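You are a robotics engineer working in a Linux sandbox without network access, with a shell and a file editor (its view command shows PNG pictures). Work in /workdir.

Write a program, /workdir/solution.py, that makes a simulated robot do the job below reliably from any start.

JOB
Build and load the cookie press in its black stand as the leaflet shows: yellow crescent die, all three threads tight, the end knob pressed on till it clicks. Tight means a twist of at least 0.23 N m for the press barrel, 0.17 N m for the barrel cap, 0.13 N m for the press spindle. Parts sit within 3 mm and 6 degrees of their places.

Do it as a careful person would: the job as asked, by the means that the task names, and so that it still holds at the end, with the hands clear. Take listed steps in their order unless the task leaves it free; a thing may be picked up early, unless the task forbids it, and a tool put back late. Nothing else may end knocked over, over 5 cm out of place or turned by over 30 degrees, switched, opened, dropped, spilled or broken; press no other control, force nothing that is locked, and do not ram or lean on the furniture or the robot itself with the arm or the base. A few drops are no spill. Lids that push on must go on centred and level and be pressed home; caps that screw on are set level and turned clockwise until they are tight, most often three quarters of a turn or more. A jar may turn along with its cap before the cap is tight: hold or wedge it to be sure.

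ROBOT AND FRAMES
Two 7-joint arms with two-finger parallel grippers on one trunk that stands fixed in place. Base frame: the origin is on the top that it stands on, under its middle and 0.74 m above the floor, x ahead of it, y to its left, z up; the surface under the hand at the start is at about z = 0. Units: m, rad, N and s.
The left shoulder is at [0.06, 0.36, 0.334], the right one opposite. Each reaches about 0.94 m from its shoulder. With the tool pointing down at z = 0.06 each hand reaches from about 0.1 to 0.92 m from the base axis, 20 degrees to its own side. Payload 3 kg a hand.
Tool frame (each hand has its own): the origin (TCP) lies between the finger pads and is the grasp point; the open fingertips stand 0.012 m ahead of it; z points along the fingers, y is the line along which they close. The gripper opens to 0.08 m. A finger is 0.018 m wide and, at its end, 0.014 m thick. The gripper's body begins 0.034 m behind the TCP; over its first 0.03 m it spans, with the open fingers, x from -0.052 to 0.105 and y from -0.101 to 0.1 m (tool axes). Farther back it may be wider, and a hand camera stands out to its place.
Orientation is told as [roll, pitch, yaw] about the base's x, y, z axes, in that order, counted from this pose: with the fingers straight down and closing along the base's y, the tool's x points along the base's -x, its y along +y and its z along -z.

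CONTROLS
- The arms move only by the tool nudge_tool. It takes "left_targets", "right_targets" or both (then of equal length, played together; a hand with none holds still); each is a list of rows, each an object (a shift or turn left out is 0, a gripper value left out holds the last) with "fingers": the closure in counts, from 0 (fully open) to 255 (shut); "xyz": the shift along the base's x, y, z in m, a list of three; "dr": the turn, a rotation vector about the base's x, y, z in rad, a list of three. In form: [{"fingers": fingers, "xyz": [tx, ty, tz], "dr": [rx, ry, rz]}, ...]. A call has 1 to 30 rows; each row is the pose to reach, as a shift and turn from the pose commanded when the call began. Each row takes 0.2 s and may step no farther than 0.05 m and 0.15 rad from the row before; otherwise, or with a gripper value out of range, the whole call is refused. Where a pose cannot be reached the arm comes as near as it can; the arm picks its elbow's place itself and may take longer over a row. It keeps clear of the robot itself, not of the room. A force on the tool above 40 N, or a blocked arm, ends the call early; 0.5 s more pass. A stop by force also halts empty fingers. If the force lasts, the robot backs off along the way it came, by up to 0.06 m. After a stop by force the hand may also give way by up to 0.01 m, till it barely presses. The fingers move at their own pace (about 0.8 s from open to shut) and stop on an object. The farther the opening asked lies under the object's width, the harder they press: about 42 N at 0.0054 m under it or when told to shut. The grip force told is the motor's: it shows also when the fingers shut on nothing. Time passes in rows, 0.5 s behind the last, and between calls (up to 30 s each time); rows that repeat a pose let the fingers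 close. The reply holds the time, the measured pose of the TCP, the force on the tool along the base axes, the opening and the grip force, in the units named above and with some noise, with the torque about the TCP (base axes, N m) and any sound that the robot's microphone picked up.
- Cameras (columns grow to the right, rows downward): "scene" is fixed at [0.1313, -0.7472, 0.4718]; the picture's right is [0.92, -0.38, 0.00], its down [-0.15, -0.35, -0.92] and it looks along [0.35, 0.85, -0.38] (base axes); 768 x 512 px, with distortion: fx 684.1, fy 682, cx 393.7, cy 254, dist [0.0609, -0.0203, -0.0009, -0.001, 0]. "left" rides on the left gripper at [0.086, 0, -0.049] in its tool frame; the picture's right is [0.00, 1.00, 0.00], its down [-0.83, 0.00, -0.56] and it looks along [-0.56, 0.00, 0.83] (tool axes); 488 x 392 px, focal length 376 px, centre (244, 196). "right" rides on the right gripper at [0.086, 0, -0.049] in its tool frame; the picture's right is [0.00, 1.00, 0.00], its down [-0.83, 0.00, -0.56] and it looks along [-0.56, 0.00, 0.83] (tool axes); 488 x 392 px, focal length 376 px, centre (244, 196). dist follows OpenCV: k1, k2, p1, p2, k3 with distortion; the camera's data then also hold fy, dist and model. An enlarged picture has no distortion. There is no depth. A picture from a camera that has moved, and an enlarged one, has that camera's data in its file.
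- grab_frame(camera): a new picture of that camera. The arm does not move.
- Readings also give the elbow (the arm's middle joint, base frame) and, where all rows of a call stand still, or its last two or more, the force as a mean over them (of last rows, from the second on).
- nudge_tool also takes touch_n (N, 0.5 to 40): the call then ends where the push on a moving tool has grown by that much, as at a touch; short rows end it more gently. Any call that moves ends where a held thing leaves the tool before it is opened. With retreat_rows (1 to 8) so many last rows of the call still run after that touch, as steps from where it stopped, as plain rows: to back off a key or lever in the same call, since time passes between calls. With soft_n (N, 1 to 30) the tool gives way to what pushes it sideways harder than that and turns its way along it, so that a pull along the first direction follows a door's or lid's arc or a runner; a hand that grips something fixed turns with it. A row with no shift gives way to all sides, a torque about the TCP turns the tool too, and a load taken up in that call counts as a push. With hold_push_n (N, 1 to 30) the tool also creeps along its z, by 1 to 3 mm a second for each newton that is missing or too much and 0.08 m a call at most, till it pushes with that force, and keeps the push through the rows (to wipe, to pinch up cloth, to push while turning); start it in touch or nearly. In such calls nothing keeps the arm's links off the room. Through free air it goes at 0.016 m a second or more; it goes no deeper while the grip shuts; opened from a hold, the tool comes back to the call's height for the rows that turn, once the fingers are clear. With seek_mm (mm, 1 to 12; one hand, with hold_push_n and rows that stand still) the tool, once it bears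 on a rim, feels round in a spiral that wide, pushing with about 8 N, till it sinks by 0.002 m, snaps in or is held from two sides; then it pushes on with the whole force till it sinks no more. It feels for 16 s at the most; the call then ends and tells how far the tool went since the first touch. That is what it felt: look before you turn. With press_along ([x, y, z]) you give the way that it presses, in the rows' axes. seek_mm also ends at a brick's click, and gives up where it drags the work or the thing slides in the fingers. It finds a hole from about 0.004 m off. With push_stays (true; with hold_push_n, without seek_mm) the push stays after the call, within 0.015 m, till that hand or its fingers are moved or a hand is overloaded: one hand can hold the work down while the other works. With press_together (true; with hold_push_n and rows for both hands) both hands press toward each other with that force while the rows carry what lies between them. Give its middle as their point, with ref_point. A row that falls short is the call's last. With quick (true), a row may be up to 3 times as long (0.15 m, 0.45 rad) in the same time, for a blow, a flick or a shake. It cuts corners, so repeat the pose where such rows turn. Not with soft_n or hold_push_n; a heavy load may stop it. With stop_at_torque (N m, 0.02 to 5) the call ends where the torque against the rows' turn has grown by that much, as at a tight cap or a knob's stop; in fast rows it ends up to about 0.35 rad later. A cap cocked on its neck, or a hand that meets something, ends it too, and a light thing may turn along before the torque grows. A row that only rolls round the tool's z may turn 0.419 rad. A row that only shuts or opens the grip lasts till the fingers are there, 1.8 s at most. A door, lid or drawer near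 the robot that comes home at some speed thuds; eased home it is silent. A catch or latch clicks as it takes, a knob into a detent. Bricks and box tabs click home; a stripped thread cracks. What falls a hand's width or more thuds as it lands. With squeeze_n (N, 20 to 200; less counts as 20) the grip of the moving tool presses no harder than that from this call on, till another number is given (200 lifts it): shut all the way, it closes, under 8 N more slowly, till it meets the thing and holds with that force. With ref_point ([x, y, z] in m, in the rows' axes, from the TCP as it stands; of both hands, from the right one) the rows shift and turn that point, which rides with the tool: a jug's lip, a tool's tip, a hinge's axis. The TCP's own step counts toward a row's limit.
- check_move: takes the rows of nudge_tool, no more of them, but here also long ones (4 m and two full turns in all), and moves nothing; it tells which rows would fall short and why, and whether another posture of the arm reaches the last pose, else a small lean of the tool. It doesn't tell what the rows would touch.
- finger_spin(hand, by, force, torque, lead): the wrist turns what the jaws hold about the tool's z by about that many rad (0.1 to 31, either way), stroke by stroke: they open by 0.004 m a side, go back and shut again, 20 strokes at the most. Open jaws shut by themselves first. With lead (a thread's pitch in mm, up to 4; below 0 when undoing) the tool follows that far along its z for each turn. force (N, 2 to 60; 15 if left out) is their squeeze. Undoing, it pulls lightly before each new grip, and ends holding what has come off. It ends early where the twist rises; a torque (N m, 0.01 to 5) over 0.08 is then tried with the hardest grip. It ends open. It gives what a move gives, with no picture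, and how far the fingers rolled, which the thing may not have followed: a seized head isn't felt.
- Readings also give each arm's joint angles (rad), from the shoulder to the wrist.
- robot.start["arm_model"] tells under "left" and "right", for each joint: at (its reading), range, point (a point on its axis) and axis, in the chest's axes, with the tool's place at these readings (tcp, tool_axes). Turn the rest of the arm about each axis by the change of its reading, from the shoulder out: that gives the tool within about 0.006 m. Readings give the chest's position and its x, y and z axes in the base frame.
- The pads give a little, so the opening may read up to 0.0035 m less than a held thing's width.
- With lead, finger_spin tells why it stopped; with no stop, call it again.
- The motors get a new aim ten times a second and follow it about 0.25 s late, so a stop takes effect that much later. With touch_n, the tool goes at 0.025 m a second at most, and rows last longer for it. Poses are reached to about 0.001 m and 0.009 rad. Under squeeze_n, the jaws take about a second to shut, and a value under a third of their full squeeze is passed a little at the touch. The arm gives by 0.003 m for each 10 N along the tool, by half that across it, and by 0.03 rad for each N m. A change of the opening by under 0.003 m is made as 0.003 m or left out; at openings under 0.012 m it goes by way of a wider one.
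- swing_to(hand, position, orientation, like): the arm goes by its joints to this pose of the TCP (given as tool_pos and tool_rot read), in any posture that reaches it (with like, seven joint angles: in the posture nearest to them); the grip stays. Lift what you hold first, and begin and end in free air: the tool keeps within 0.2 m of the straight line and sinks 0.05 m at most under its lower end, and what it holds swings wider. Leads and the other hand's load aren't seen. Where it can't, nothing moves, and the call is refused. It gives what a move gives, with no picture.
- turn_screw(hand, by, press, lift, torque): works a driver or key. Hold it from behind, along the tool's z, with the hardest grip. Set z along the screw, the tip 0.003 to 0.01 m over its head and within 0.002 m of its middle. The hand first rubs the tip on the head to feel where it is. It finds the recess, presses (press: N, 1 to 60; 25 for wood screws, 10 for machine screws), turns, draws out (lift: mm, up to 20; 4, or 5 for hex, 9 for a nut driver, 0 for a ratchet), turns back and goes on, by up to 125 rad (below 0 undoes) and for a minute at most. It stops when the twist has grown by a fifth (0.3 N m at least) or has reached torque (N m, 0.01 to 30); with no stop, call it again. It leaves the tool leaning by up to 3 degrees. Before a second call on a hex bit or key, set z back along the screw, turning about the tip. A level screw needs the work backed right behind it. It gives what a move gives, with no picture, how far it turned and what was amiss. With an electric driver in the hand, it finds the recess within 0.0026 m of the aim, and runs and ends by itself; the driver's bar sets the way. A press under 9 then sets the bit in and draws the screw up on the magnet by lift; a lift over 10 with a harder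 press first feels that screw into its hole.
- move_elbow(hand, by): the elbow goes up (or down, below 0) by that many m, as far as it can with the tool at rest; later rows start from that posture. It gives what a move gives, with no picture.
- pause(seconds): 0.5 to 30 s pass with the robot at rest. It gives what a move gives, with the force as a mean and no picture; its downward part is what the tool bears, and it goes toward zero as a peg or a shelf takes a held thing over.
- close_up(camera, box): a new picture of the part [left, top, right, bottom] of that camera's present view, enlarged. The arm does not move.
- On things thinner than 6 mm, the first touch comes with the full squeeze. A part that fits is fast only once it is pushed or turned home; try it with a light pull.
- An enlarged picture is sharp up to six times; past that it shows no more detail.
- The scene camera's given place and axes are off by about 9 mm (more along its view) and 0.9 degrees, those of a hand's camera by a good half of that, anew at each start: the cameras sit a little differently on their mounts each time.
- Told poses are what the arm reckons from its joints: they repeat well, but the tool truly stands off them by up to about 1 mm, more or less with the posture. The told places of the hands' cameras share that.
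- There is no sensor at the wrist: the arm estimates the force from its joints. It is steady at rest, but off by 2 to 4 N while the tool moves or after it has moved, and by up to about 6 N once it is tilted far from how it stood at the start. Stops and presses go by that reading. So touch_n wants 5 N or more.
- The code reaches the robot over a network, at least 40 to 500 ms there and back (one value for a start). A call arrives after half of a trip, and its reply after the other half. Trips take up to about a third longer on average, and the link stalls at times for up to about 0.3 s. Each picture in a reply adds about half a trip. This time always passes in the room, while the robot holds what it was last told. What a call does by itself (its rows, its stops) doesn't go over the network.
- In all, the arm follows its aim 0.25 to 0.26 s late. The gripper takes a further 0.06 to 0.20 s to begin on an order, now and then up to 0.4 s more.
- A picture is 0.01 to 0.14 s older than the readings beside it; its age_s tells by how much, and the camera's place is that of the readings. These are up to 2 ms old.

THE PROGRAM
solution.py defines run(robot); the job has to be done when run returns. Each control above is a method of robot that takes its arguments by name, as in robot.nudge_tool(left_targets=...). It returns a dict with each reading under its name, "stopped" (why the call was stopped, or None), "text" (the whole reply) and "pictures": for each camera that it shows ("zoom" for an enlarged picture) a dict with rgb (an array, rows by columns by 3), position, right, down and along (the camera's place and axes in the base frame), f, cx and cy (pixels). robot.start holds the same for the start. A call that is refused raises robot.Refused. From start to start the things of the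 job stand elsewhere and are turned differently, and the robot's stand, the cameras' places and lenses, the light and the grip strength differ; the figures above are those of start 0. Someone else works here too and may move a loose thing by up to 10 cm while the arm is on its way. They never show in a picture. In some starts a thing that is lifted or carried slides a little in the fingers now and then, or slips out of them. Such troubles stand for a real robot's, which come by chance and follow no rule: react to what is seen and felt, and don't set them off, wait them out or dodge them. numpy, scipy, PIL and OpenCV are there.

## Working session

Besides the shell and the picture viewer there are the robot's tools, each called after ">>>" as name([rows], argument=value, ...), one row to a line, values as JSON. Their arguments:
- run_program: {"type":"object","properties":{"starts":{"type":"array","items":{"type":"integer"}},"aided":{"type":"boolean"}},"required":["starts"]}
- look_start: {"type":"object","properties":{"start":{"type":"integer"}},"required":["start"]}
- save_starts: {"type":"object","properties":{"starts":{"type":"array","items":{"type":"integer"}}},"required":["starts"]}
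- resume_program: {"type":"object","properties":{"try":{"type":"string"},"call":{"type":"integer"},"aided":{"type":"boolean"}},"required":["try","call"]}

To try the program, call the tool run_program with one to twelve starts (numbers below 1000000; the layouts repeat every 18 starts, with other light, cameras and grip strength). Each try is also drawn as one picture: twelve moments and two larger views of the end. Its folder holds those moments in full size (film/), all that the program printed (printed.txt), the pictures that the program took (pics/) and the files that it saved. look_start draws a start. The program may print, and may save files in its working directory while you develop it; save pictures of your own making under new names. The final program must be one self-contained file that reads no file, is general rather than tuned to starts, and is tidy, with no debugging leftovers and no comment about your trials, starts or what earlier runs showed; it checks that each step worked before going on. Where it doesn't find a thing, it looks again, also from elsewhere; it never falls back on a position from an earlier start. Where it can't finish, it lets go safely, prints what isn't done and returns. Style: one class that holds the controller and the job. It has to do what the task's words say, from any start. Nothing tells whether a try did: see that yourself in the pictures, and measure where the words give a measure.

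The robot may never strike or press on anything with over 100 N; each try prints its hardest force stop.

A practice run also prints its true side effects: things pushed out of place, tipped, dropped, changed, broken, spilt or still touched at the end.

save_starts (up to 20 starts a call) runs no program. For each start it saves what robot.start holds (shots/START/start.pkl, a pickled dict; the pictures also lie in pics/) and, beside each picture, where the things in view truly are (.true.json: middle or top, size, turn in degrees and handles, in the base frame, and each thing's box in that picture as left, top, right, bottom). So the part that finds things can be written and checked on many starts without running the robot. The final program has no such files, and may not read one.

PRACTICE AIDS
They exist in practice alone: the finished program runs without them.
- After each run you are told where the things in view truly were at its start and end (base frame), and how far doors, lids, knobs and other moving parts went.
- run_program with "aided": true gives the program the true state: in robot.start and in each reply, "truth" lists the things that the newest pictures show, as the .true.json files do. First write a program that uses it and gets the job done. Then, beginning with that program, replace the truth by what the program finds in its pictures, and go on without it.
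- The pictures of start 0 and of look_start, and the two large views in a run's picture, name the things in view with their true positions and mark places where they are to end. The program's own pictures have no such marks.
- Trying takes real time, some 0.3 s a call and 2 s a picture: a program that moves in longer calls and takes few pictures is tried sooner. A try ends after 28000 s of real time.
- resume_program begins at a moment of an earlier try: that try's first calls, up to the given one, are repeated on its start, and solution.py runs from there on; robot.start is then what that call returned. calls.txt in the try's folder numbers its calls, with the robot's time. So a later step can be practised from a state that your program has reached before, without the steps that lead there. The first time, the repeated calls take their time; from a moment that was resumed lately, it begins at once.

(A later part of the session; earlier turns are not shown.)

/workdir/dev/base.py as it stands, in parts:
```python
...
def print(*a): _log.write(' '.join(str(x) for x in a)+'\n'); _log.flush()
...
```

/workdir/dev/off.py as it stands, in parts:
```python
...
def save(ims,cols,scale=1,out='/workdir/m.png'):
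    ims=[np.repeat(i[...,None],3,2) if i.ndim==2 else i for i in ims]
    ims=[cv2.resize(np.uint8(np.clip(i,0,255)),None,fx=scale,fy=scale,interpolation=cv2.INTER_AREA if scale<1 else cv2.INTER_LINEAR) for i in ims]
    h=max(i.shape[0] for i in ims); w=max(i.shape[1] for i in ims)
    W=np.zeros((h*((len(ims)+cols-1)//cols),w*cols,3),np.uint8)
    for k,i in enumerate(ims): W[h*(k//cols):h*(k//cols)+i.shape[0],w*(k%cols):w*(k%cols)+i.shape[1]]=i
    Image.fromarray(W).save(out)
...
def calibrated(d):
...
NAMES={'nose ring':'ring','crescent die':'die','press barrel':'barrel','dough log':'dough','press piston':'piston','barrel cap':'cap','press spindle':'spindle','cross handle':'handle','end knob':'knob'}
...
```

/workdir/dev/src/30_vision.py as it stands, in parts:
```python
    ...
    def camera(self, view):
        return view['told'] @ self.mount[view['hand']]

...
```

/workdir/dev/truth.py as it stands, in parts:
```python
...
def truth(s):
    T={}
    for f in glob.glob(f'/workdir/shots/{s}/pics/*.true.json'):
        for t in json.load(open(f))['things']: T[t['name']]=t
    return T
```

```bash
cd /workdir; cat dev/src/30_vision.py dev/src/35_fit.py
```

```text
    # Pictures

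    def picture(self, hand, target=None, size=None):
        """A picture of a hand's camera; with a target, enlarged to so wide a field round it."""
        if target is None:
            shot = self.robot.grab_frame(camera=hand)['pictures'][hand]
        else:
            x, y, depth = (target - placed(self.tool(hand), LENS[None])[0]) @ (self.tool(hand) @ EYE)[:3, :3]
            half = np.minimum(FOCAL * size / depth / 2 * VIEW / VIEW[1], VIEW / 2)
            middle = np.clip(VIEW / 2 + FOCAL * np.array([x, y]) / depth, half, VIEW - half)
            box = [int(round(edge)) for edge in (*(middle - half), *(middle + half))]
            shot = self.robot.close_up(camera=hand, box=box)['pictures']['zoom']
        axes = Rotation.from_matrix(np.c_[shot['right'], shot['down'], shot['along']]).as_rotvec()
        view = {'hand': hand, 'told': frame(shot['position'], axes), 'rgb': np.asarray(shot['rgb']),
                'lens': np.array([[shot['f'], 0, shot['cx'] - .5], [0, shot['f'], shot['cy'] - .5], [0, 0, 1]]),
                'tool': self.tool(hand), 'opening': self.now[hand + '_opening']}
        clear = np.ones(view['rgb'].shape[:2], np.uint8)
        for finger in placed(view['tool'], finger_corners(view['opening'])):
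            cv2.fillConvexPoly(clear, cv2.convexHull(np.int32(self.project(view, finger))), 0)
        view['clear'] = cv2.erode(clear, np.ones((9, 9))) > 0
        view['contrast'] = np.float32(view['rgb'] @ np.array([[.33, .33, .33], [1, -1, 0], [0, 1, -1]]).T)
        view['contrast'][~view['clear']] = np.nan
        return view

    def camera(self, view):
        return view['told'] @ self.mount[view['hand']]

    def project(self, view, points):
        camera = self.camera(view)
        rays = (points - camera[:3, 3]) @ camera[:3, :3] @ view['lens'].T
        return rays[..., :2] / np.maximum(rays[..., 2:], 1e-6)

    def from_above(self, view, image, corner, cell, shape):
        """An image of a view, laid on a level grid (x down, y across) that starts at a corner."""
        camera = self.camera(view)
        onto = view['lens'] @ camera[:3, :3].T @ np.c_[(0, cell, 0), (cell, 0, 0), corner - camera[:3, 3]]
        return cv2.warpPerspective(image, onto, tuple(shape[::-1]), flags=cv2.INTER_LINEAR | cv2.WARP_INVERSE_MAP)

    def match_stand(self, view, corner, cell, shape, half):
        """A view's brightness on a grid, and how well the stand's plate with its screws fits at each place."""
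        offsets = np.abs(np.mgrid[-half:half + 1, -half:half + 1]) * cell
        plate = np.float32(offsets.max(0) > .042) + .7 * np.float32(np.hypot(*(offsets - SCREWS[0, 0])) < .004)
        grey = self.from_above(view, np.float32(view['rgb']).mean(2), corner, cell, shape)
        return grey, np.pad(cv2.matchTemplate(grey, plate, cv2.TM_CCOEFF_NORMED), half)

    def find_stand(self, views):
        corner = np.array([0, -.5, SCREWS[0, 2]])
        score = sum(np.maximum(self.match_stand(view, corner, .002, (300, 500), 24)[1] - .5, 0) for view in views)
        return np.r_[corner[:2] + .002 * np.array(ndimage.maximum_position(cv2.GaussianBlur(score, (0, 0), 3))), 0]

    def screw_heads(self, view, stand):
        """The screws of the stand that a view shows, as pairs of their number and their pixel."""
        cell, corner = .0003, stand + (-.069, -.069, SCREWS[0, 2])
        grey, score = self.match_stand(view, corner, cell, (460, 460), 132)
        middle = np.array(ndimage.maximum_position(score))
        heads = []
        for number, screw in enumerate(SCREWS if score.max() > .4 else []):
            centre = middle + screw[:2] / cell
            patch = cv2.GaussianBlur(cv2.getRectSubPix(grey, (51, 51), centre[::-1].tolist()), (0, 0), 1)
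            level = .65 * np.percentile(patch, 25) + .35 * np.median(patch[19:32, 19:32])
            labels, _ = ndimage.label(patch > level)
            head = ndimage.binary_fill_holes(labels == labels[25, 25])
            if labels[25, 25] and .0033 < np.sqrt(head.sum() / np.pi) * cell < .0046:
                place = corner + np.r_[(centre - 25 + ndimage.center_of_mass(head)) * cell, 0]
                heads.append((number, self.project(view, place)))
        return heads

    def fit_mount(self, hand, views, stand):
        """Fits a camera's place on its hand, and the stand's pose, to the screws in some views."""
        sightings = [(view, *head) for view in views for head in self.screw_heads(view, stand)]

        def misses(values):
            self.mount[hand] = frame(values[:3], values[3:6])
            screws = placed(frame((*values[6:8], 0), (0, 0, values[8])), SCREWS)
            off = [(self.project(view, screws[number]) - pixel) / view['lens'][0, 0]
                   * np.linalg.norm(view['told'][:3, 3] - stand) for view, number, pixel in sightings]
            return np.r_[np.ravel(off), .02 * values[:3], .005 * values[3:6]] * 1000

        fit = least_squares(misses, np.r_[np.zeros(6), stand[:2], 0], loss='soft_l1', f_scale=.2, x_scale=.001)
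        good = np.hypot(*misses(fit.x)[:-6].reshape(-1, 2).T) < .7
        self.dbg = fit
        return frame((*fit.x[6:8], 0), (0, 0, fit.x[8])) if good.sum() >= 16 else None

    # Fitting shapes to pictures

    def edge_matches(self, view, shape, pose, reach):
        """Looks across each visible edge of a shape, as far as reach, for an edge in a picture.

        Returns the edges' points, the normals of the planes of sight on which they should lie,
        how far they are off these planes, and how distinct the edges found are.
        """
        eye = self.camera(view)[:3, 3]
        points, directions = visible_edges(shape, (eye - pose[:3, 3]) @ pose[:3, :3], .002)
        points, directions = placed(pose, points), directions @ pose[:3, :3].T
        normals = np.cross(directions, points - eye)
        normals /= np.linalg.norm(normals, axis=1, keepdims=True)
        pixel = np.linalg.norm(pose[:3, 3] - eye) / view['lens'][0, 0]
        step = max(pixel / 2, reach / 14)
        offsets = np.arange(-int(reach / step) - 5, int(reach / step) + 6) * step
        lines = points[:, None] + normals[:, None] * offsets[:, None]
        pixels = np.float32([self.project(view, lines + directions[:, None] * side) for side in (-.0005, .0005)])
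        profiles = sum(cv2.remap(view['contrast'], row, None, cv2.INTER_LINEAR, borderValue=[np.nan] * 4)
                       for row in pixels) / 2
        slopes = ndimage.gaussian_filter1d(profiles, max(.8 * pixel / step, .7), axis=1, order=1)
        shown = np.isfinite(slopes).all((1, 2))
        slopes = np.linalg.norm(slopes, axis=2) / (profiles[..., 0].mean(1, keepdims=True) + 40)
        slopes = np.nan_to_num(slopes) * max(2.5 * pixel / step, 2)
        middle = slopes[:, 1:-1]
        peaks = (middle >= slopes[:, :-2]) & (middle > slopes[:, 2:])
        worth = peaks * middle / (middle + .1) * np.exp(-(offsets[1:-1] / reach) ** 2)
        best = worth.argmax(1)
        before, peak, after = (slopes[np.arange(len(best)), best + shift] for shift in range(3))
        off = offsets[best + 1] + step * np.clip((after - before) / (4 * peak - 2 * before - 2 * after + 1e-9), -.5, .5)
        distinct = (worth.max(1) > 0) * peak ** 2 / (peak ** 2 + .04 ** 2)
        return points[shown], normals[shown], off[shown], distinct[shown]

    def fit(self, shape, pose, views, reaches, slack=(.01,) * 3 + (.3,) * 3, about=None):
        """Moves a shape from a pose until its edges lie on those of some views.

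        The slack tells how far the pose may be off along and about the axes of the frame given,
        else those of the shape's middle. Returns the pose and the share of its edges that were found.
        """
        about = pose @ rise(height_of(shape) / 2) if about is None else about
        start, moved, share = pose, np.zeros(6), 0
        for reach in reaches:
            points, normals, off, distinct = (np.concatenate(column) for column in
                                              zip(*(self.edge_matches(view, shape, pose, reach) for view in views)))
            if len(points) < 12:
                return pose, 0
            rates = np.c_[normals @ about[:3, :3], np.cross(points - about[:3, 3], normals) @ about[:3, :3]]
            wanted, left = off + rates @ moved, off
            for spread in reach * np.array([1, .6, .4, .3]):
                weights = distinct / (1 + (left / spread) ** 2) ** 2 / (3 * spread) ** 2
                moved = np.linalg.solve(rates.T * weights @ rates + np.diag(np.array(slack) ** -2.),
                                        rates.T * weights @ wanted)
                left = wanted - rates @ moved
            pose = about @ frame(moved[:3], moved[3:]) @ np.linalg.inv(about) @ start
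            share = np.mean(distinct * np.exp(-(left / reach * 2) ** 2))
        return pose, share
```

```bash
cd /workdir; cat dev/off.py dev/exp/log.py dev/exp/collect.py dev/leaf.py; cat dev/truth.py dev/refus.py
```

```text
"""offline access to recorded runs"""
import sys,glob,pickle,json,os,numpy as np,cv2
from PIL import Image
sys.path.insert(0,'/workdir/dev')
from truth import truth
def code(*extra):
    src=''.join(open(f).read() for f in sorted(glob.glob('/workdir/dev/src/*.py'))+list(extra))
    open('/tmp/sol_%d.py'%os.getpid(),'w').write(src)
    ns={'__name__':'sol'}; exec(compile(src,'/tmp/sol_%d.py'%os.getpid(),'exec'),ns); return ns
globals().update({k:v for k,v in code().items() if not k.startswith('__')})
def replies(d):
    f=open(d+'/replies.pkl','rb'); out=[]
    while True:
        try: out.append(pickle.load(f))
        except EOFError: break
    return out
class Refused(Exception): pass
class Fake:
    Refused=Refused
def load(d):
    """-> controller, views (each with 'call', 'truth', 'zoom')"""
    R=replies(d); r=Fake(); r.start=R[0][2]; s=CookiePress(r); views=[]
    files=iter(sorted(f for f in glob.glob(d+'/pics/*.png') if '/000_' not in f))
    for i,(n,k,rep) in enumerate(R[1:]):
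        if isinstance(rep,str): continue
        if n in('grab_frame','close_up'):
            f=next(files); c=k['camera']; key=c if n=='grab_frame' else 'zoom'
            if c=='scene': continue
            shot=dict(rep['pictures'][key],rgb=np.array(Image.open(f).convert('RGB')))
            r.grab_frame=lambda camera:{'pictures':{c:shot}}
            v=s.picture(c); v.update(call=i+1,file=f,zoom=n=='close_up',truth={t['name']:t for t in rep.get('truth',[])},now=s.now); views.append(v)
        elif 'left_tool_pos' in rep: s.now=rep
    return s,views
def save(ims,cols,scale=1,out='/workdir/m.png'):
    ims=[np.repeat(i[...,None],3,2) if i.ndim==2 else i for i in ims]
    ims=[cv2.resize(np.uint8(np.clip(i,0,255)),None,fx=scale,fy=scale,interpolation=cv2.INTER_AREA if scale<1 else cv2.INTER_LINEAR) for i in ims]
    h=max(i.shape[0] for i in ims); w=max(i.shape[1] for i in ims)
    W=np.zeros((h*((len(ims)+cols-1)//cols),w*cols,3),np.uint8)
    for k,i in enumerate(ims): W[h*(k//cols):h*(k//cols)+i.shape[0],w*(k%cols):w*(k%cols)+i.shape[1]]=i
    Image.fromarray(W).save(out)
np.set_printoptions(precision=4,suppress=True,linewidth=160)
class Replay:
    """plays a recorded run back to the same program"""
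    Refused=Refused
    def __init__(s,d,stop=None):
        s.R=replies(d); s.start=s.R[0][2]; s.i=0; s.stop=stop
        s.files=iter(sorted(f for f in glob.glob(os.path.abspath(d)+'/pics/*.png') if '/000_' not in f))
    def __getattr__(s,n):
        def f(**k):
            s.i+=1
            if s.i>=len(s.R) or (s.stop and s.i>s.stop): raise SystemExit('end of record')
            m,kk,rep=s.R[s.i]
            if m!=n: raise SystemExit(f'diverged at {s.i}: {n} for {m}')
            if isinstance(rep,str): raise Refused(rep)
            for p in rep.get('pictures',{}).values(): p['rgb']=np.array(Image.open(next(s.files)).convert('RGB'))
            return rep
        return f
def program(d):
    """namespace of a run's own solution.py, and a replaying robot"""
    d=os.path.abspath(d); os.chdir('/tmp'); ns={'__name__':'sol'}; exec(compile(open(d+'/solution.py').read(),d+'/solution.py','exec'),ns); return ns,Replay(d)
def calibrated(d):
    s,V=load(d); S=V[:12]; st=s.find_stand(S); named={int(l.split('VIEW ')[1].split(' (')[0].split()[-1])-1:' '.join(l.split('VIEW ')[1].split(' (')[0].split()[:-1]) for l in open(d+'/log.txt') if l.startswith('VIEW')}
    for v in V: v['name']=named.get(v['call'])
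    for h in SIDE:
        s.stand=s.fit_mount(h,[v for v in V if v['hand']==h and not v['name']],st)
    s.S=S; s.V=V; s.truth=truth(int(d.split('start')[1])%18)
    for v in V:
        for n,t in v['truth'].items(): s.truth.setdefault(n,t)
    return s
NAMES={'nose ring':'ring','crescent die':'die','press barrel':'barrel','dough log':'dough','press piston':'piston','barrel cap':'cap','press spindle':'spindle','cross handle':'handle','end knob':'knob'}
FULL={v:k for k,v in NAMES.items()}
def overlay(s,v,shape,pose,crop=None,col=(0,255,255),size=380):
    p,_=visible_edges(shape,(s.camera(v)[:3,3]-pose[:3,3])@pose[:3,:3],.002); uv=s.project(v,placed(pose,p))
    c=(uv.min(0)+uv.max(0))/2; w=max((uv.max(0)-uv.min(0)).max()*1.25,20); k=size/w
    M=np.float32([[k,0,size/2-k*c[0]],[0,k,size/2-k*c[1]]]); im=cv2.warpAffine(v['rgb'],M,(size,size),flags=cv2.INTER_CUBIC)
    im=np.uint8(255*(im/255)**.75)
    for u in uv@M[:,:2].T+M[:,2]: cv2.circle(im,(int(u[0]*8),int(u[1]*8)),9,col,-1,cv2.LINE_AA,3)
    return im
def brute(s,n,V,t):
    """pose from truth centre/tilt by trying azimuths"""
    sh=PARTS[n]; best=[]
    for az in (np.arange(0,6.28,.4) if 2<t['tilt']<178 else [0]):
        for y in ([np.radians(t['yaw'])]):
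            T=frame(t['centre'],np.radians(t['tilt'])*np.array([np.cos(az),np.sin(az),0]))@spin(y)@rise(-height_of(sh)/2)
            best.append(s.fit(sh,T,V,(.004,.003,.002,.0012,.0008,.0006)))
    return max(best,key=lambda b:b[1])
def tilt(T): return np.degrees(np.arccos(np.clip(T[2,2],-1,1)))
def mid(n,T): return (T@rise(height_of(PARTS[n])/2))[:3,3]

import pickle, time
_log=open('log.txt','w')
def log(*a): _log.write(' '.join(str(np.round(x,4)) if isinstance(x,(np.ndarray,float)) else str(x) for x in a)+'\n'); _log.flush()
class Rec:
    """records all replies without pixels"""
    def __init__(s, robot):
        s._r=robot; s.start=robot.start; s.Refused=robot.Refused; s._f=open('replies.pkl','wb'); s.R=[]; s._put('start',{},robot.start); s.n=0
    def _put(s,n,k,r):
        if isinstance(r,dict):
            r=dict(r); r['pictures']={c:{a:b for a,b in p.items() if a!='rgb'} for c,p in r.get('pictures',{}).items()}
        s.R.append(n); pickle.dump((n,k,r),s._f); s._f.flush()
    def __getattr__(s,n):
        def f(**k):
            try: r=getattr(s._r,n)(**k)
            except s.Refused as e:
                s._put(n,k,str(e)); log('REFUSED',n,str(e)[:200]); raise
            s.n+=1; s.last=r; s._put(n,k,r); return r
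        return f

SURVEY = [('right',x,y,z,l) for x,y,z,l in ((.36,-.4,.58,0),(.24,-.32,.52,0),(.18,-.24,.5,.5),(.36,-.16,.58,0),(.24,-.08,.52,0),(.28,0,.6,.45))] + \
         [('left',x,y,z,l) for x,y,z,l in ((.36,.56,.58,0),(.28,.48,.6,.45),(.24,.4,.52,0),(.36,.32,.58,0),(.18,.24,.5,.5),(.24,.16,.52,0))]
def run(robot):
    robot=Rec(robot); s=CookiePress(robot); TR={t['name']:t for t in robot.start['truth']}
    s.fixtures += [([(0,.36,.075,0)], frame((.06,.36*k,0))) for k in (1,-1)]
    base=list(s.fixtures)
    s.fixtures = base+[([(0,.27,(.3,1),4)], frame((.72,0,0))), ([(0,.12,(.4,1),4)], frame((.5,0,0)))]
    for h in SIDE:
        T=s.tool(h); s.glide(h, rise(.4-T[2,3])@T, step=.04)
    V=[]
    s.park('left')
    for hand in ('right','left'):
        for h,x,y,z,lean in SURVEY:
            if h!=hand: continue
            k=s.reach(h,[view_pose(np.array([x,y,z]),0,lean,0)])
            V.append(s.picture(h))
            for t in robot.last.get('truth',[]): TR[t['name']]=t
        if hand=='right': s.park(hand)
    st=s.find_stand(V); log('stand',st)
    s.fixtures = base+[([(0,.27,(.3,1),4)], frame((st[0]+.5,0,0))), ([(0,.12,(.4,1),4)], frame((.5,0,0))), ([(0,2,(.3,2),4)], frame((st[0]+.72,0,0)))]
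    coarse=list(s.fixtures)
    L=TR.get('cookie press leaflet',dict(centre=[st[0]+.24,st[1]],yaw=-90)); LF=frame((*L['centre'][:2],0),(0,0,np.radians(L['yaw']+90)))
    fine=base+[([(0,z,((.0965+.1-z*.577+.03)/2,.215),4)], LF@frame(((.0965-.1+z*.577-.03)/2,0,0))) for z in (.05,.1,.15,.2,.27)]+[([(0,.07,(.4,1),4)], frame((.5,0,0))), coarse[-1],
          ([(0,.17,(.3,.3),4)], frame((.5,st[1]+.78,0))),([(0,.27,(.1,.3),4)], frame((st[0]+.33,st[1]+.76,0)))]+[([(0,.12,.03,0)],frame((*TR[n]['centre'][:2],0))) for n in ('press spindle','press barrel')]
    missed=[]
    for h,names in (('left',['press piston','barrel cap','press spindle','cross handle','end knob']),('right',['nose ring','crescent die','press barrel','dough log']),('left',[])):
        s.fixtures=coarse; C=[]
        if names:
            for lean,yaw,away in ((.3,0,.42),(.55,0,.26),(0,0,.28),(.45,1.4,.27),(.45,-1.4,.27),(.15,2.6,.3),(0,1.2,.38)):
                k=s.reach(h,[view_pose(st,away,lean,y) for y in ([yaw,-yaw] if abs(yaw)!=1.4 else [yaw,yaw*.7])])
                if k is None: log('no calib view',h,lean,yaw); continue
                C.append(s.picture(h,st,.14))
            T=s.fit_mount(h,C,st); log('CAL',h,T is not None,*(s.fit.x*1e3).round(2),s.fit.fun.std(),len(s.fit.fun))
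        s.fixtures=fine; names,missed=names+missed,[]
        for n in names:
            if n not in TR: log('unseen',n); continue
            c=np.array(TR[n]['centre']); size=max(TR[n]['size'])+.05; used=[]
            for away,leans in ((.22,(.6,.45,.75)),(.2,(.6,.45,.75)),(.24,(.1,))):
                opts=[(l,float(y)) for l in leans for y in np.arange(-3,3.1,.5) if l<.2 or all(abs((y-u+np.pi)%(2*np.pi)-np.pi)>1.3 for u in used)]
                k=s.reach(h,[view_pose(c,away,l,y) for l,y in opts])
                if k is None: log('no view',h,n); continue
                used.append(opts[k][1]); s.picture(h,c,size); log('VIEW',n,len(robot.R),opts[k],s.now['clock'])
            if len(used)<2: missed.append(n)
        s.park(h)
import sys,time; sys.path.insert(0,'/workdir/dev')
from off import *
from sweep import unmasked
C0=np.array([0,-.7,0]); SH=(400,800); c=.002
def shifted(im,d): return cv2.warpAffine(im,np.float32([[1,0,d[1]/c],[0,1,d[0]/c]]),SH[::-1],flags=cv2.INTER_LINEAR|cv2.WARP_INVERSE_MAP)
def leaflets(s):
    ims=[]
    for v in s.S:
        g=np.log(np.float32(v['rgb']).mean(2)+25); g=cv2.GaussianBlur(g,(0,0),.7)
        r=cv2.morphologyEx(g,cv2.MORPH_BLACKHAT,np.ones((1,7)))
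        m=np.float32(unmasked(s,v)); ims.append(np.dstack([(np.minimum(r,.08)/.08-.25)*m,m]))
    Z=np.arange(.015,.235,.012); R=[]
    for z in Z:
        t=sum(s.from_above(v,im,C0+(0,0,z),c,SH) for v,im in zip(s.S,ims)); R.append(t[...,0]/(t[...,1]+1))
    yaws=np.radians(np.arange(-20,20.1,1)); S=[]
    for a in yaws:
        f,l=np.array([np.cos(a),np.sin(a)]),np.array([-np.sin(a),np.cos(a)])
        M=sum(shifted(r,f*z*.577) for r,z in zip(R,Z))/len(Z)
        S.append(sum(shifted(M,l*k*.101) for k in range(-2,3))/5)
    S=np.array(S); out=[]
    for k in range(3):
        a,i,j=np.unravel_index(S.argmax(),S.shape); out.append((C0[0]+i*c,C0[1]+j*c,np.degrees(yaws[a]),S.max())); S[:,:,max(j-200,0):j+200]=-1
    return np.array(out)
for d in sorted(glob.glob('runs/017*')):
    s=calibrated(d); t=time.time(); o=leaflets(s); L=s.truth['cookie press leaflet']; a=np.radians(L['yaw']+90)
    print(d[-7:],*o.round(3),'true',(np.array(L['centre'][:2])-.093*np.array([np.cos(a),np.sin(a)])).round(3),L['yaw']+90,'2nd',(s.stand[:2,3]+[.304-.093,.69]).round(3),round(time.time()-t,1))
import json,glob,numpy as np
def truth(s):
    T={}
    for f in glob.glob(f'/workdir/shots/{s}/pics/*.true.json'):
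        for t in json.load(open(f))['things']: T[t['name']]=t
    return T
import sys; sys.path.insert(0,'/workdir/dev')
from off import *
rows=[]
for d in sorted(sum((glob.glob(a) for a in sys.argv[1:]),[])):
    R=replies(d); r=Fake(); r.start=R[0][2]; s=CookiePress(r)
    for i,(n,k,rep) in enumerate(R[1:]):
        if n=='swing_to':
            h=k['hand']; o,=set(SIDE)-{h}; q=np.linspace(s.joints(h),k['like'],15); T,P,W=s.forward(h,q); To,Po,_=s.forward(o,s.joints(o)[None])
            rows.append(dict(ok=not isinstance(rep,str),h=h,q=q,T=T,P=P,To=To[0],Po=Po[0],d=d,i=i+1,qo=s.joints(o),got=None if isinstance(rep,str) else np.array(rep[h+'_joint angles']),t=None if isinstance(rep,str) else rep['clock']-s.now['clock']))
        if not isinstance(rep,str) and 'left_tool_pos' in rep: s.now=rep
pickle.dump(rows,open('/tmp/sw.pkl','wb'))
ok=np.array([r['ok'] for r in rows]); print(len(rows),(~ok).sum())
dev=np.array([np.abs(r['got']-r['q'][-1]).max() for r in rows if r['ok']]); print('dev from like',np.percentile(dev,[50,90,97,99,100]))
# top view of the elbow->wrist line at the goal, mirrored to the right arm
im=np.full((900,1500,3),255,np.uint8)
for r in rows:
    m=np.array([1,-SIDE[r['h']],1]); P=r['P'][-1]*m; e,w=P[3],P[4]; t=r['T'][-1][:3,3]*m
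    c=(0,160,0) if r['ok'] else (255,0,0); off=0 if r['ok'] else 750
    f=lambda p:(int(off+400-p[1]*700),int(650-p[0]*900))
    cv2.line(im,f(e),f(w),tuple(int(.7*255+.3*x) for x in c),1); cv2.circle(im,f(e),3,c,-1); cv2.circle(im,f(w),2,(0,0,255),-1)
for off in (0,750):
    for y in (-.36,0,.36): cv2.circle(im,(int(off+400-y*700),int(650-(.06 if y else 0)*900)),8,(0,0,0),2)
save([im],1)
```

```bash
cd /workdir; cat dev/sweep.py | head -40; cat /tmp/t.py /tmp/o.py; cat dev/mont.py dev/show.sh dev/am.py
```

```text
import sys,time; sys.path.insert(0,'/workdir/dev')
from off import *
def unmasked(s,v):
    m=np.ones(v['rgb'].shape[:2],np.uint8)
    for f in placed(v['tool'],finger_corners(v['opening'])):
        cv2.fillConvexPoly(m,cv2.convexHull(np.int32(s.project(v,f))),0)
    return cv2.erode(m,np.ones((15,15)),borderValue=0)
C0=np.array([0,-.62,0]); SH=(360,710); c=.002
def sweep(s,levels):
    ims=[]
    for v in s.S:
        g=np.log(cv2.GaussianBlur(np.float32(v['rgb']),(0,0),1.)+25)
        ims.append(np.dstack([g,np.float32(unmasked(s,v))]))
    out=[];mag=[];N=[]
    for z in levels:
        tot=0;sq=0;n=0
        for v,im in zip(s.S,ims):
            w=s.from_above(v,im,C0+(0,0,z),c,SH)
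            ok=cv2.erode(np.uint8(w[...,3]>.99),np.ones((3,3)))
            g=np.dstack([cv2.Sobel(w,-1,1,0)[...,:3],cv2.Sobel(w,-1,0,1)[...,:3]])*(ok[...,None]/np.float32(8))
            m=np.einsum('ijk,ijk->ij',g,g)
            g/=np.sqrt(m+.035**2)[...,None]
            tot=tot+g; n=n+ok; sq=sq+m/(m+.035**2)
        t=np.einsum('ijk,ijk->ij',tot,tot); n=np.float32(n)
        out.append((t-sq)/np.maximum(n*(n-1),1)); N.append(n)
    return np.array(out),np.array(N,np.uint8)
if __name__=='__main__':
    s=calibrated(sys.argv[1]); L=np.r_[np.arange(-.004,.06,.004),np.arange(.06,.28,.005)]
    t=time.time(); A,N=sweep(s,L); print(time.time()-t)
    pickle.dump((L,A,N),open('/tmp/sw_%s.pkl'%sys.argv[1].split('start')[1],'wb'))
    B=np.array([cv2.blur(a,(3,3)) for a in A])*(N>=3)
    col=lambda z,m: cv2.applyColorMap(np.uint8(255*np.sqrt(np.clip(z,0,.27)/.27)),cv2.COLORMAP_TURBO)[...,::-1]*m[...,None]
    save([B.max(0)*255,col(L[B.argmax(0)],B.max(0)>.3),N[1]*25,col(L[B.argmax(0)],B.max(0)>.5)],2,1.1)
import sys,time; sys.path.insert(0,'/workdir/dev')
from off import *
G={}
for d in sorted(glob.glob('runs/017*')):
    s=calibrated(d); o=''
    for N,n in NAMES.items():
        V=[v for v in s.V if v['name']==N]; t=s.truth[N]
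        if not V: o+=' '*20+'|'; continue
        T,q=brute(s,n,V,t); G[d,n]=T; e=(mid(n,T)-t['centre'])*1e3
        o+='%d %.2f %4.1f %4.1f %3.0f|'%(len(V),q,np.hypot(*e[:2]),e[2],tilt(T)-t['tilt'])
    print(d[-2:],o)
pickle.dump(G,open('/tmp/G.pkl','wb'))
import sys,time; sys.path.insert(0,'/workdir/dev')
from off import *
G=pickle.load(open('/tmp/G.pkl','rb')); ims=[]; C={}
for a in sys.argv[1:]:
    st,n,k=a.split(':'); d='runs/017_start'+st; s=C.get(d) or C.setdefault(d,calibrated(d))
    V=[v for v in s.V if v['name']==FULL[n]]
    for i in k: ims.append(overlay(s,V[int(i)],PARTS[n],G[d,n]))
save(ims,4)
import sys
from PIL import Image, ImageDraw
def mont(files, out, cols=3, scale=1.0):
    ims=[Image.open(f).convert('RGB') for f in files]
    ims=[i.resize((int(i.width*scale),int(i.height*scale)),Image.LANCZOS) if scale!=1 else i for i in ims]
    w=max(i.width for i in ims); h=max(i.height for i in ims)
    W=Image.new('RGB',(w*cols,h*((len(ims)+cols-1)//cols)))
    for k,i in enumerate(ims):
        ImageDraw.Draw(i).text((2,2),files[k].split('/')[-1][:-4],fill=(0,255,255))
        W.paste(i,(w*(k%cols),h*(k//cols)))
    W.save(out)
if __name__=='__main__':
    mont(sys.argv[4:], sys.argv[1], int(sys.argv[2]), float(sys.argv[3]))
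cd /workdir; d=$(ls -d runs/* | tail -1); cut -c1-${W:-330} $d/log.txt; ls $d/pics/*zoom.png >/dev/null 2>&1 && python3 dev/mont.py m.png ${1:-4} ${2:-0.7} $d/pics/*zoom.png; echo $d; tail -1 $d/calls.txt; date
AM='800495ed060000000000007d94288c0961726d5f6d6f64656c947d94288c046c656674947d94288c026174945d9428473fd4dab9f559b3d0473fd2aff6d330941d473fb7b9e060fe4799473ffe568c692f6e8347bfa088509bf9c62a473fee940789613d32473fdbab21815a07b3658c0572616e6765945d94285d942847c006e612839042d9474006e612839042d9655d942847bffba5657fb69985473ffba5657fb69985655d942847c006e612839042d9474006e612839042d9655d9428473fbaceee0f3cb3e54740084b827fa1a0cf655d942847c006e612839042d9474006e612839042d9655d942847bfe26e43aa79bbae474008fe3d1cc100e7655d942847c00d2e924f227d034740009d92b7fe08af65658c05706f696e74945d94285d9428473faeb851eb851eb8473fd70a3d70a3d70a470000000000000000655d9428473faeb851eb851eb8473fd70a3d70a3d70a470000000000000000655d9428473fc2b6ae7d566cf4473fd52d77318fc505473fd35f6fd21ff2e5655d9428473fcbedfa43fe5c92473fd31a9fbe76c8b4473fd1db22d0e56042655d9428473fe181d7dbf487fd473fc31c432ca57a78473fbfdf3b645a1cac655d9428473fe181d7dbf487fd473fc31c432ca57a78473fbfdf3b645a1cac655d9428473fe40ebedfa43fe6473fbcbfb15b573eab473f91d14e3bcd35a865658c0461786973945d94285d942847000000000000000047000000000000000047bff0000000000000655d9428473fd47c84b5dcc63f473fee5119ce075f70470000000000000000655d942847bfd172474538ef35473fb793dd97f62b6b47bfeea57a786c2268655d9428473fd9c5d63886594b473fed47ae147ae14847bf9b3d07c84b5dcc655d942847bfe7b4a2339c0ebf473fd5f06f69446738473fe27c84b5dcc63f655d9428473fdadfa43fe5c91d473fed0b0f27bb2fec47bf2a36e2eb1c432d655d9428473f46f0068db8bac747bf1a36e2eb1c432d473ff000000000000065658c06736c69646573945d942889898989898989658c03746370945d9428473fe40ebedfa43fe6473fbcbfb15b573eab47bfb525460aa64c30658c09746f6f6c5f61786573945d94285d942847bff0000000000000473f5205bc01a36e2f473f46f0068db8bac7655d9428473f5205bc01a36e2f473ff0000000000000473f1a36e2eb1c432d655d942847bf46f0068db8bac7473f1a36e2eb1c432d47bff00000000000006565758c057269676874947d942868055d9428473fa0cc78e9f6a93f47bfd0f7b9e060fe48473fb1d3ed527e52154740048947064ece9a473f98d79d0a67620f473feadd2f1a9fbe77473fb566cf41f212d76568075d94285d942847c006e612839042d9474006e612839042d9655d942847bffba5657fb69985473ffba5657fb69985655d942847c006e612839042d9474006e612839042d9655d9428473fbaceee0f3cb3e54740084b827fa1a0cf655d942847c006e612839042d9474006e612839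042d9655d942847bfe26e43aa79bbae474008fe3d1cc100e7655d942847c00d2e924f227d034740009d92b7fe08af656568105d94285d9428473faeb851eb851eb847bfd70a3d70a3d70a470000000000000000655d9428473faeb851eb851eb847bfd70a3d70a3d70a470000000000000000655d942847bf973eab367a0f9147bfd7367a0f9096bc473fd3851eb851eb85655d9428473faced916872b02147bfd6ae7d566cf41f473fd4e703afb7e910655d9428473fd9566cf41f212d47bfd4bac710cb295f473fc0d1b71758e219655d9428473fd9566cf41f212d47bfd4bac710cb295f473fc0d1b71758e219655d9428473fdef34d6a161e4f47bfd44189374bc6a8473f98fc504816f007656568195d94285d9428470000000000000000470000000000000000473ff0000000000000655d942847bfa0be0ded288ce7473feffbe76c8b4396470000000000000000655d942847bfd0c154c985f06f47bf819ce075f6fd22473feee219652bd3c3655d942847bfb98c7e28240b78473fefd566cf41f21347bf92a305532617c2655d9428473fe7ba5e353f7cee473fafd8adab9f559b47bfe56113404ea4a9655d942847bfb56d5cfaacd9e8473fefe353f7ced91747bf2a36e2eb1c432d655d942847bf33a92a3055326147bf2a36e2eb1c432d47bff0000000000000656568225d9428898989898989896568245d9428473fdef34d6a161e4f47bfd4432ca57a786c47bfb35a858793dd986568265d94285d942847bff000000000000047bf1a36e2eb1c432d473f33a92a30553261655d942847bf1a36e2eb1c432d473ff000000000000047bf2a36e2eb1c432d655d942847bf33a92a3055326147bf2a36e2eb1c432d47bff0000000000000656575758c0e636865737420706f736974696f6e945d9428473f2a36e2eb1c432d473f1a36e2eb1c432d473fd5604189374bc765752e'
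```

View /workdir/start0/pics/000_scene.png

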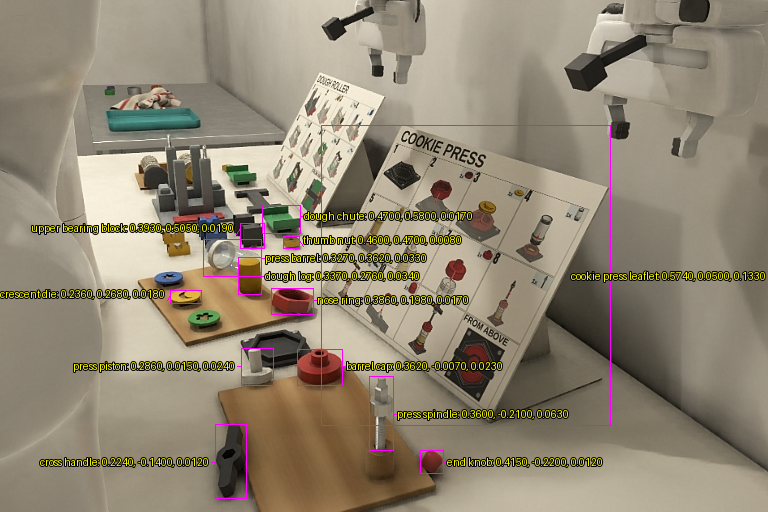

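```bash
cd /workdir; cat > /tmp/a.py <<'E'
import sys; sys.path.insert(0,'/workdir/dev')
from off import *
s=calibrated(sys.argv[1])
save([v['rgb'][::-1,::-1] if 0 else v['rgb'] for v in s.S],4,1.0)
for v in s.S: print(v['hand'],s.camera(v)[:3,3],v['now']['clock'])
for n in NAMES: t=s.truth[n]; print(n,t['centre'],t['tilt'],t['yaw'])
print(s.stand[:3,3])
E
python3 /tmp/a.py runs/017_start10
```

```text
right [ 0.3565 -0.3928  0.5738] 7.6
right [ 0.2363 -0.3132  0.514 ] 9.7
right [ 0.1801 -0.2332  0.4933] 11.4
right [ 0.3566 -0.1526  0.5742] 14.0
right [ 0.2366 -0.0733  0.5136] 15.8
right [0.2795 0.0068 0.5934] 17.6
left [0.3637 0.5631 0.5759] 24.4
left [0.2849 0.4839 0.5975] 26.3
left [0.243  0.403  0.5158] 27.9
left [0.3633 0.323  0.5753] 29.9
left [0.185  0.2436 0.4976] 32.2
left [0.2434 0.163  0.5156] 34.3
nose ring [0.293, 0.18, 0.018] 0 -179.0
crescent die [0.179, 0.214, 0.018] 0 -85.0
press barrel [0.303, 0.402, 0.025] 93 65.0
dough log [0.238, 0.277, 0.034] 0 112.0
press piston [0.245, -0.217, 0.028] 0 119.0
barrel cap [0.271, -0.075, 0.023] 0 110.0
press spindle [0.252, -0.268, 0.063] 0 -87.0
cross handle [0.305, -0.293, 0.012] 28 92.0
end knob [0.073, -0.161, 0.01] 88 88.0
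[0.2299 0.0302 0.    ]
```

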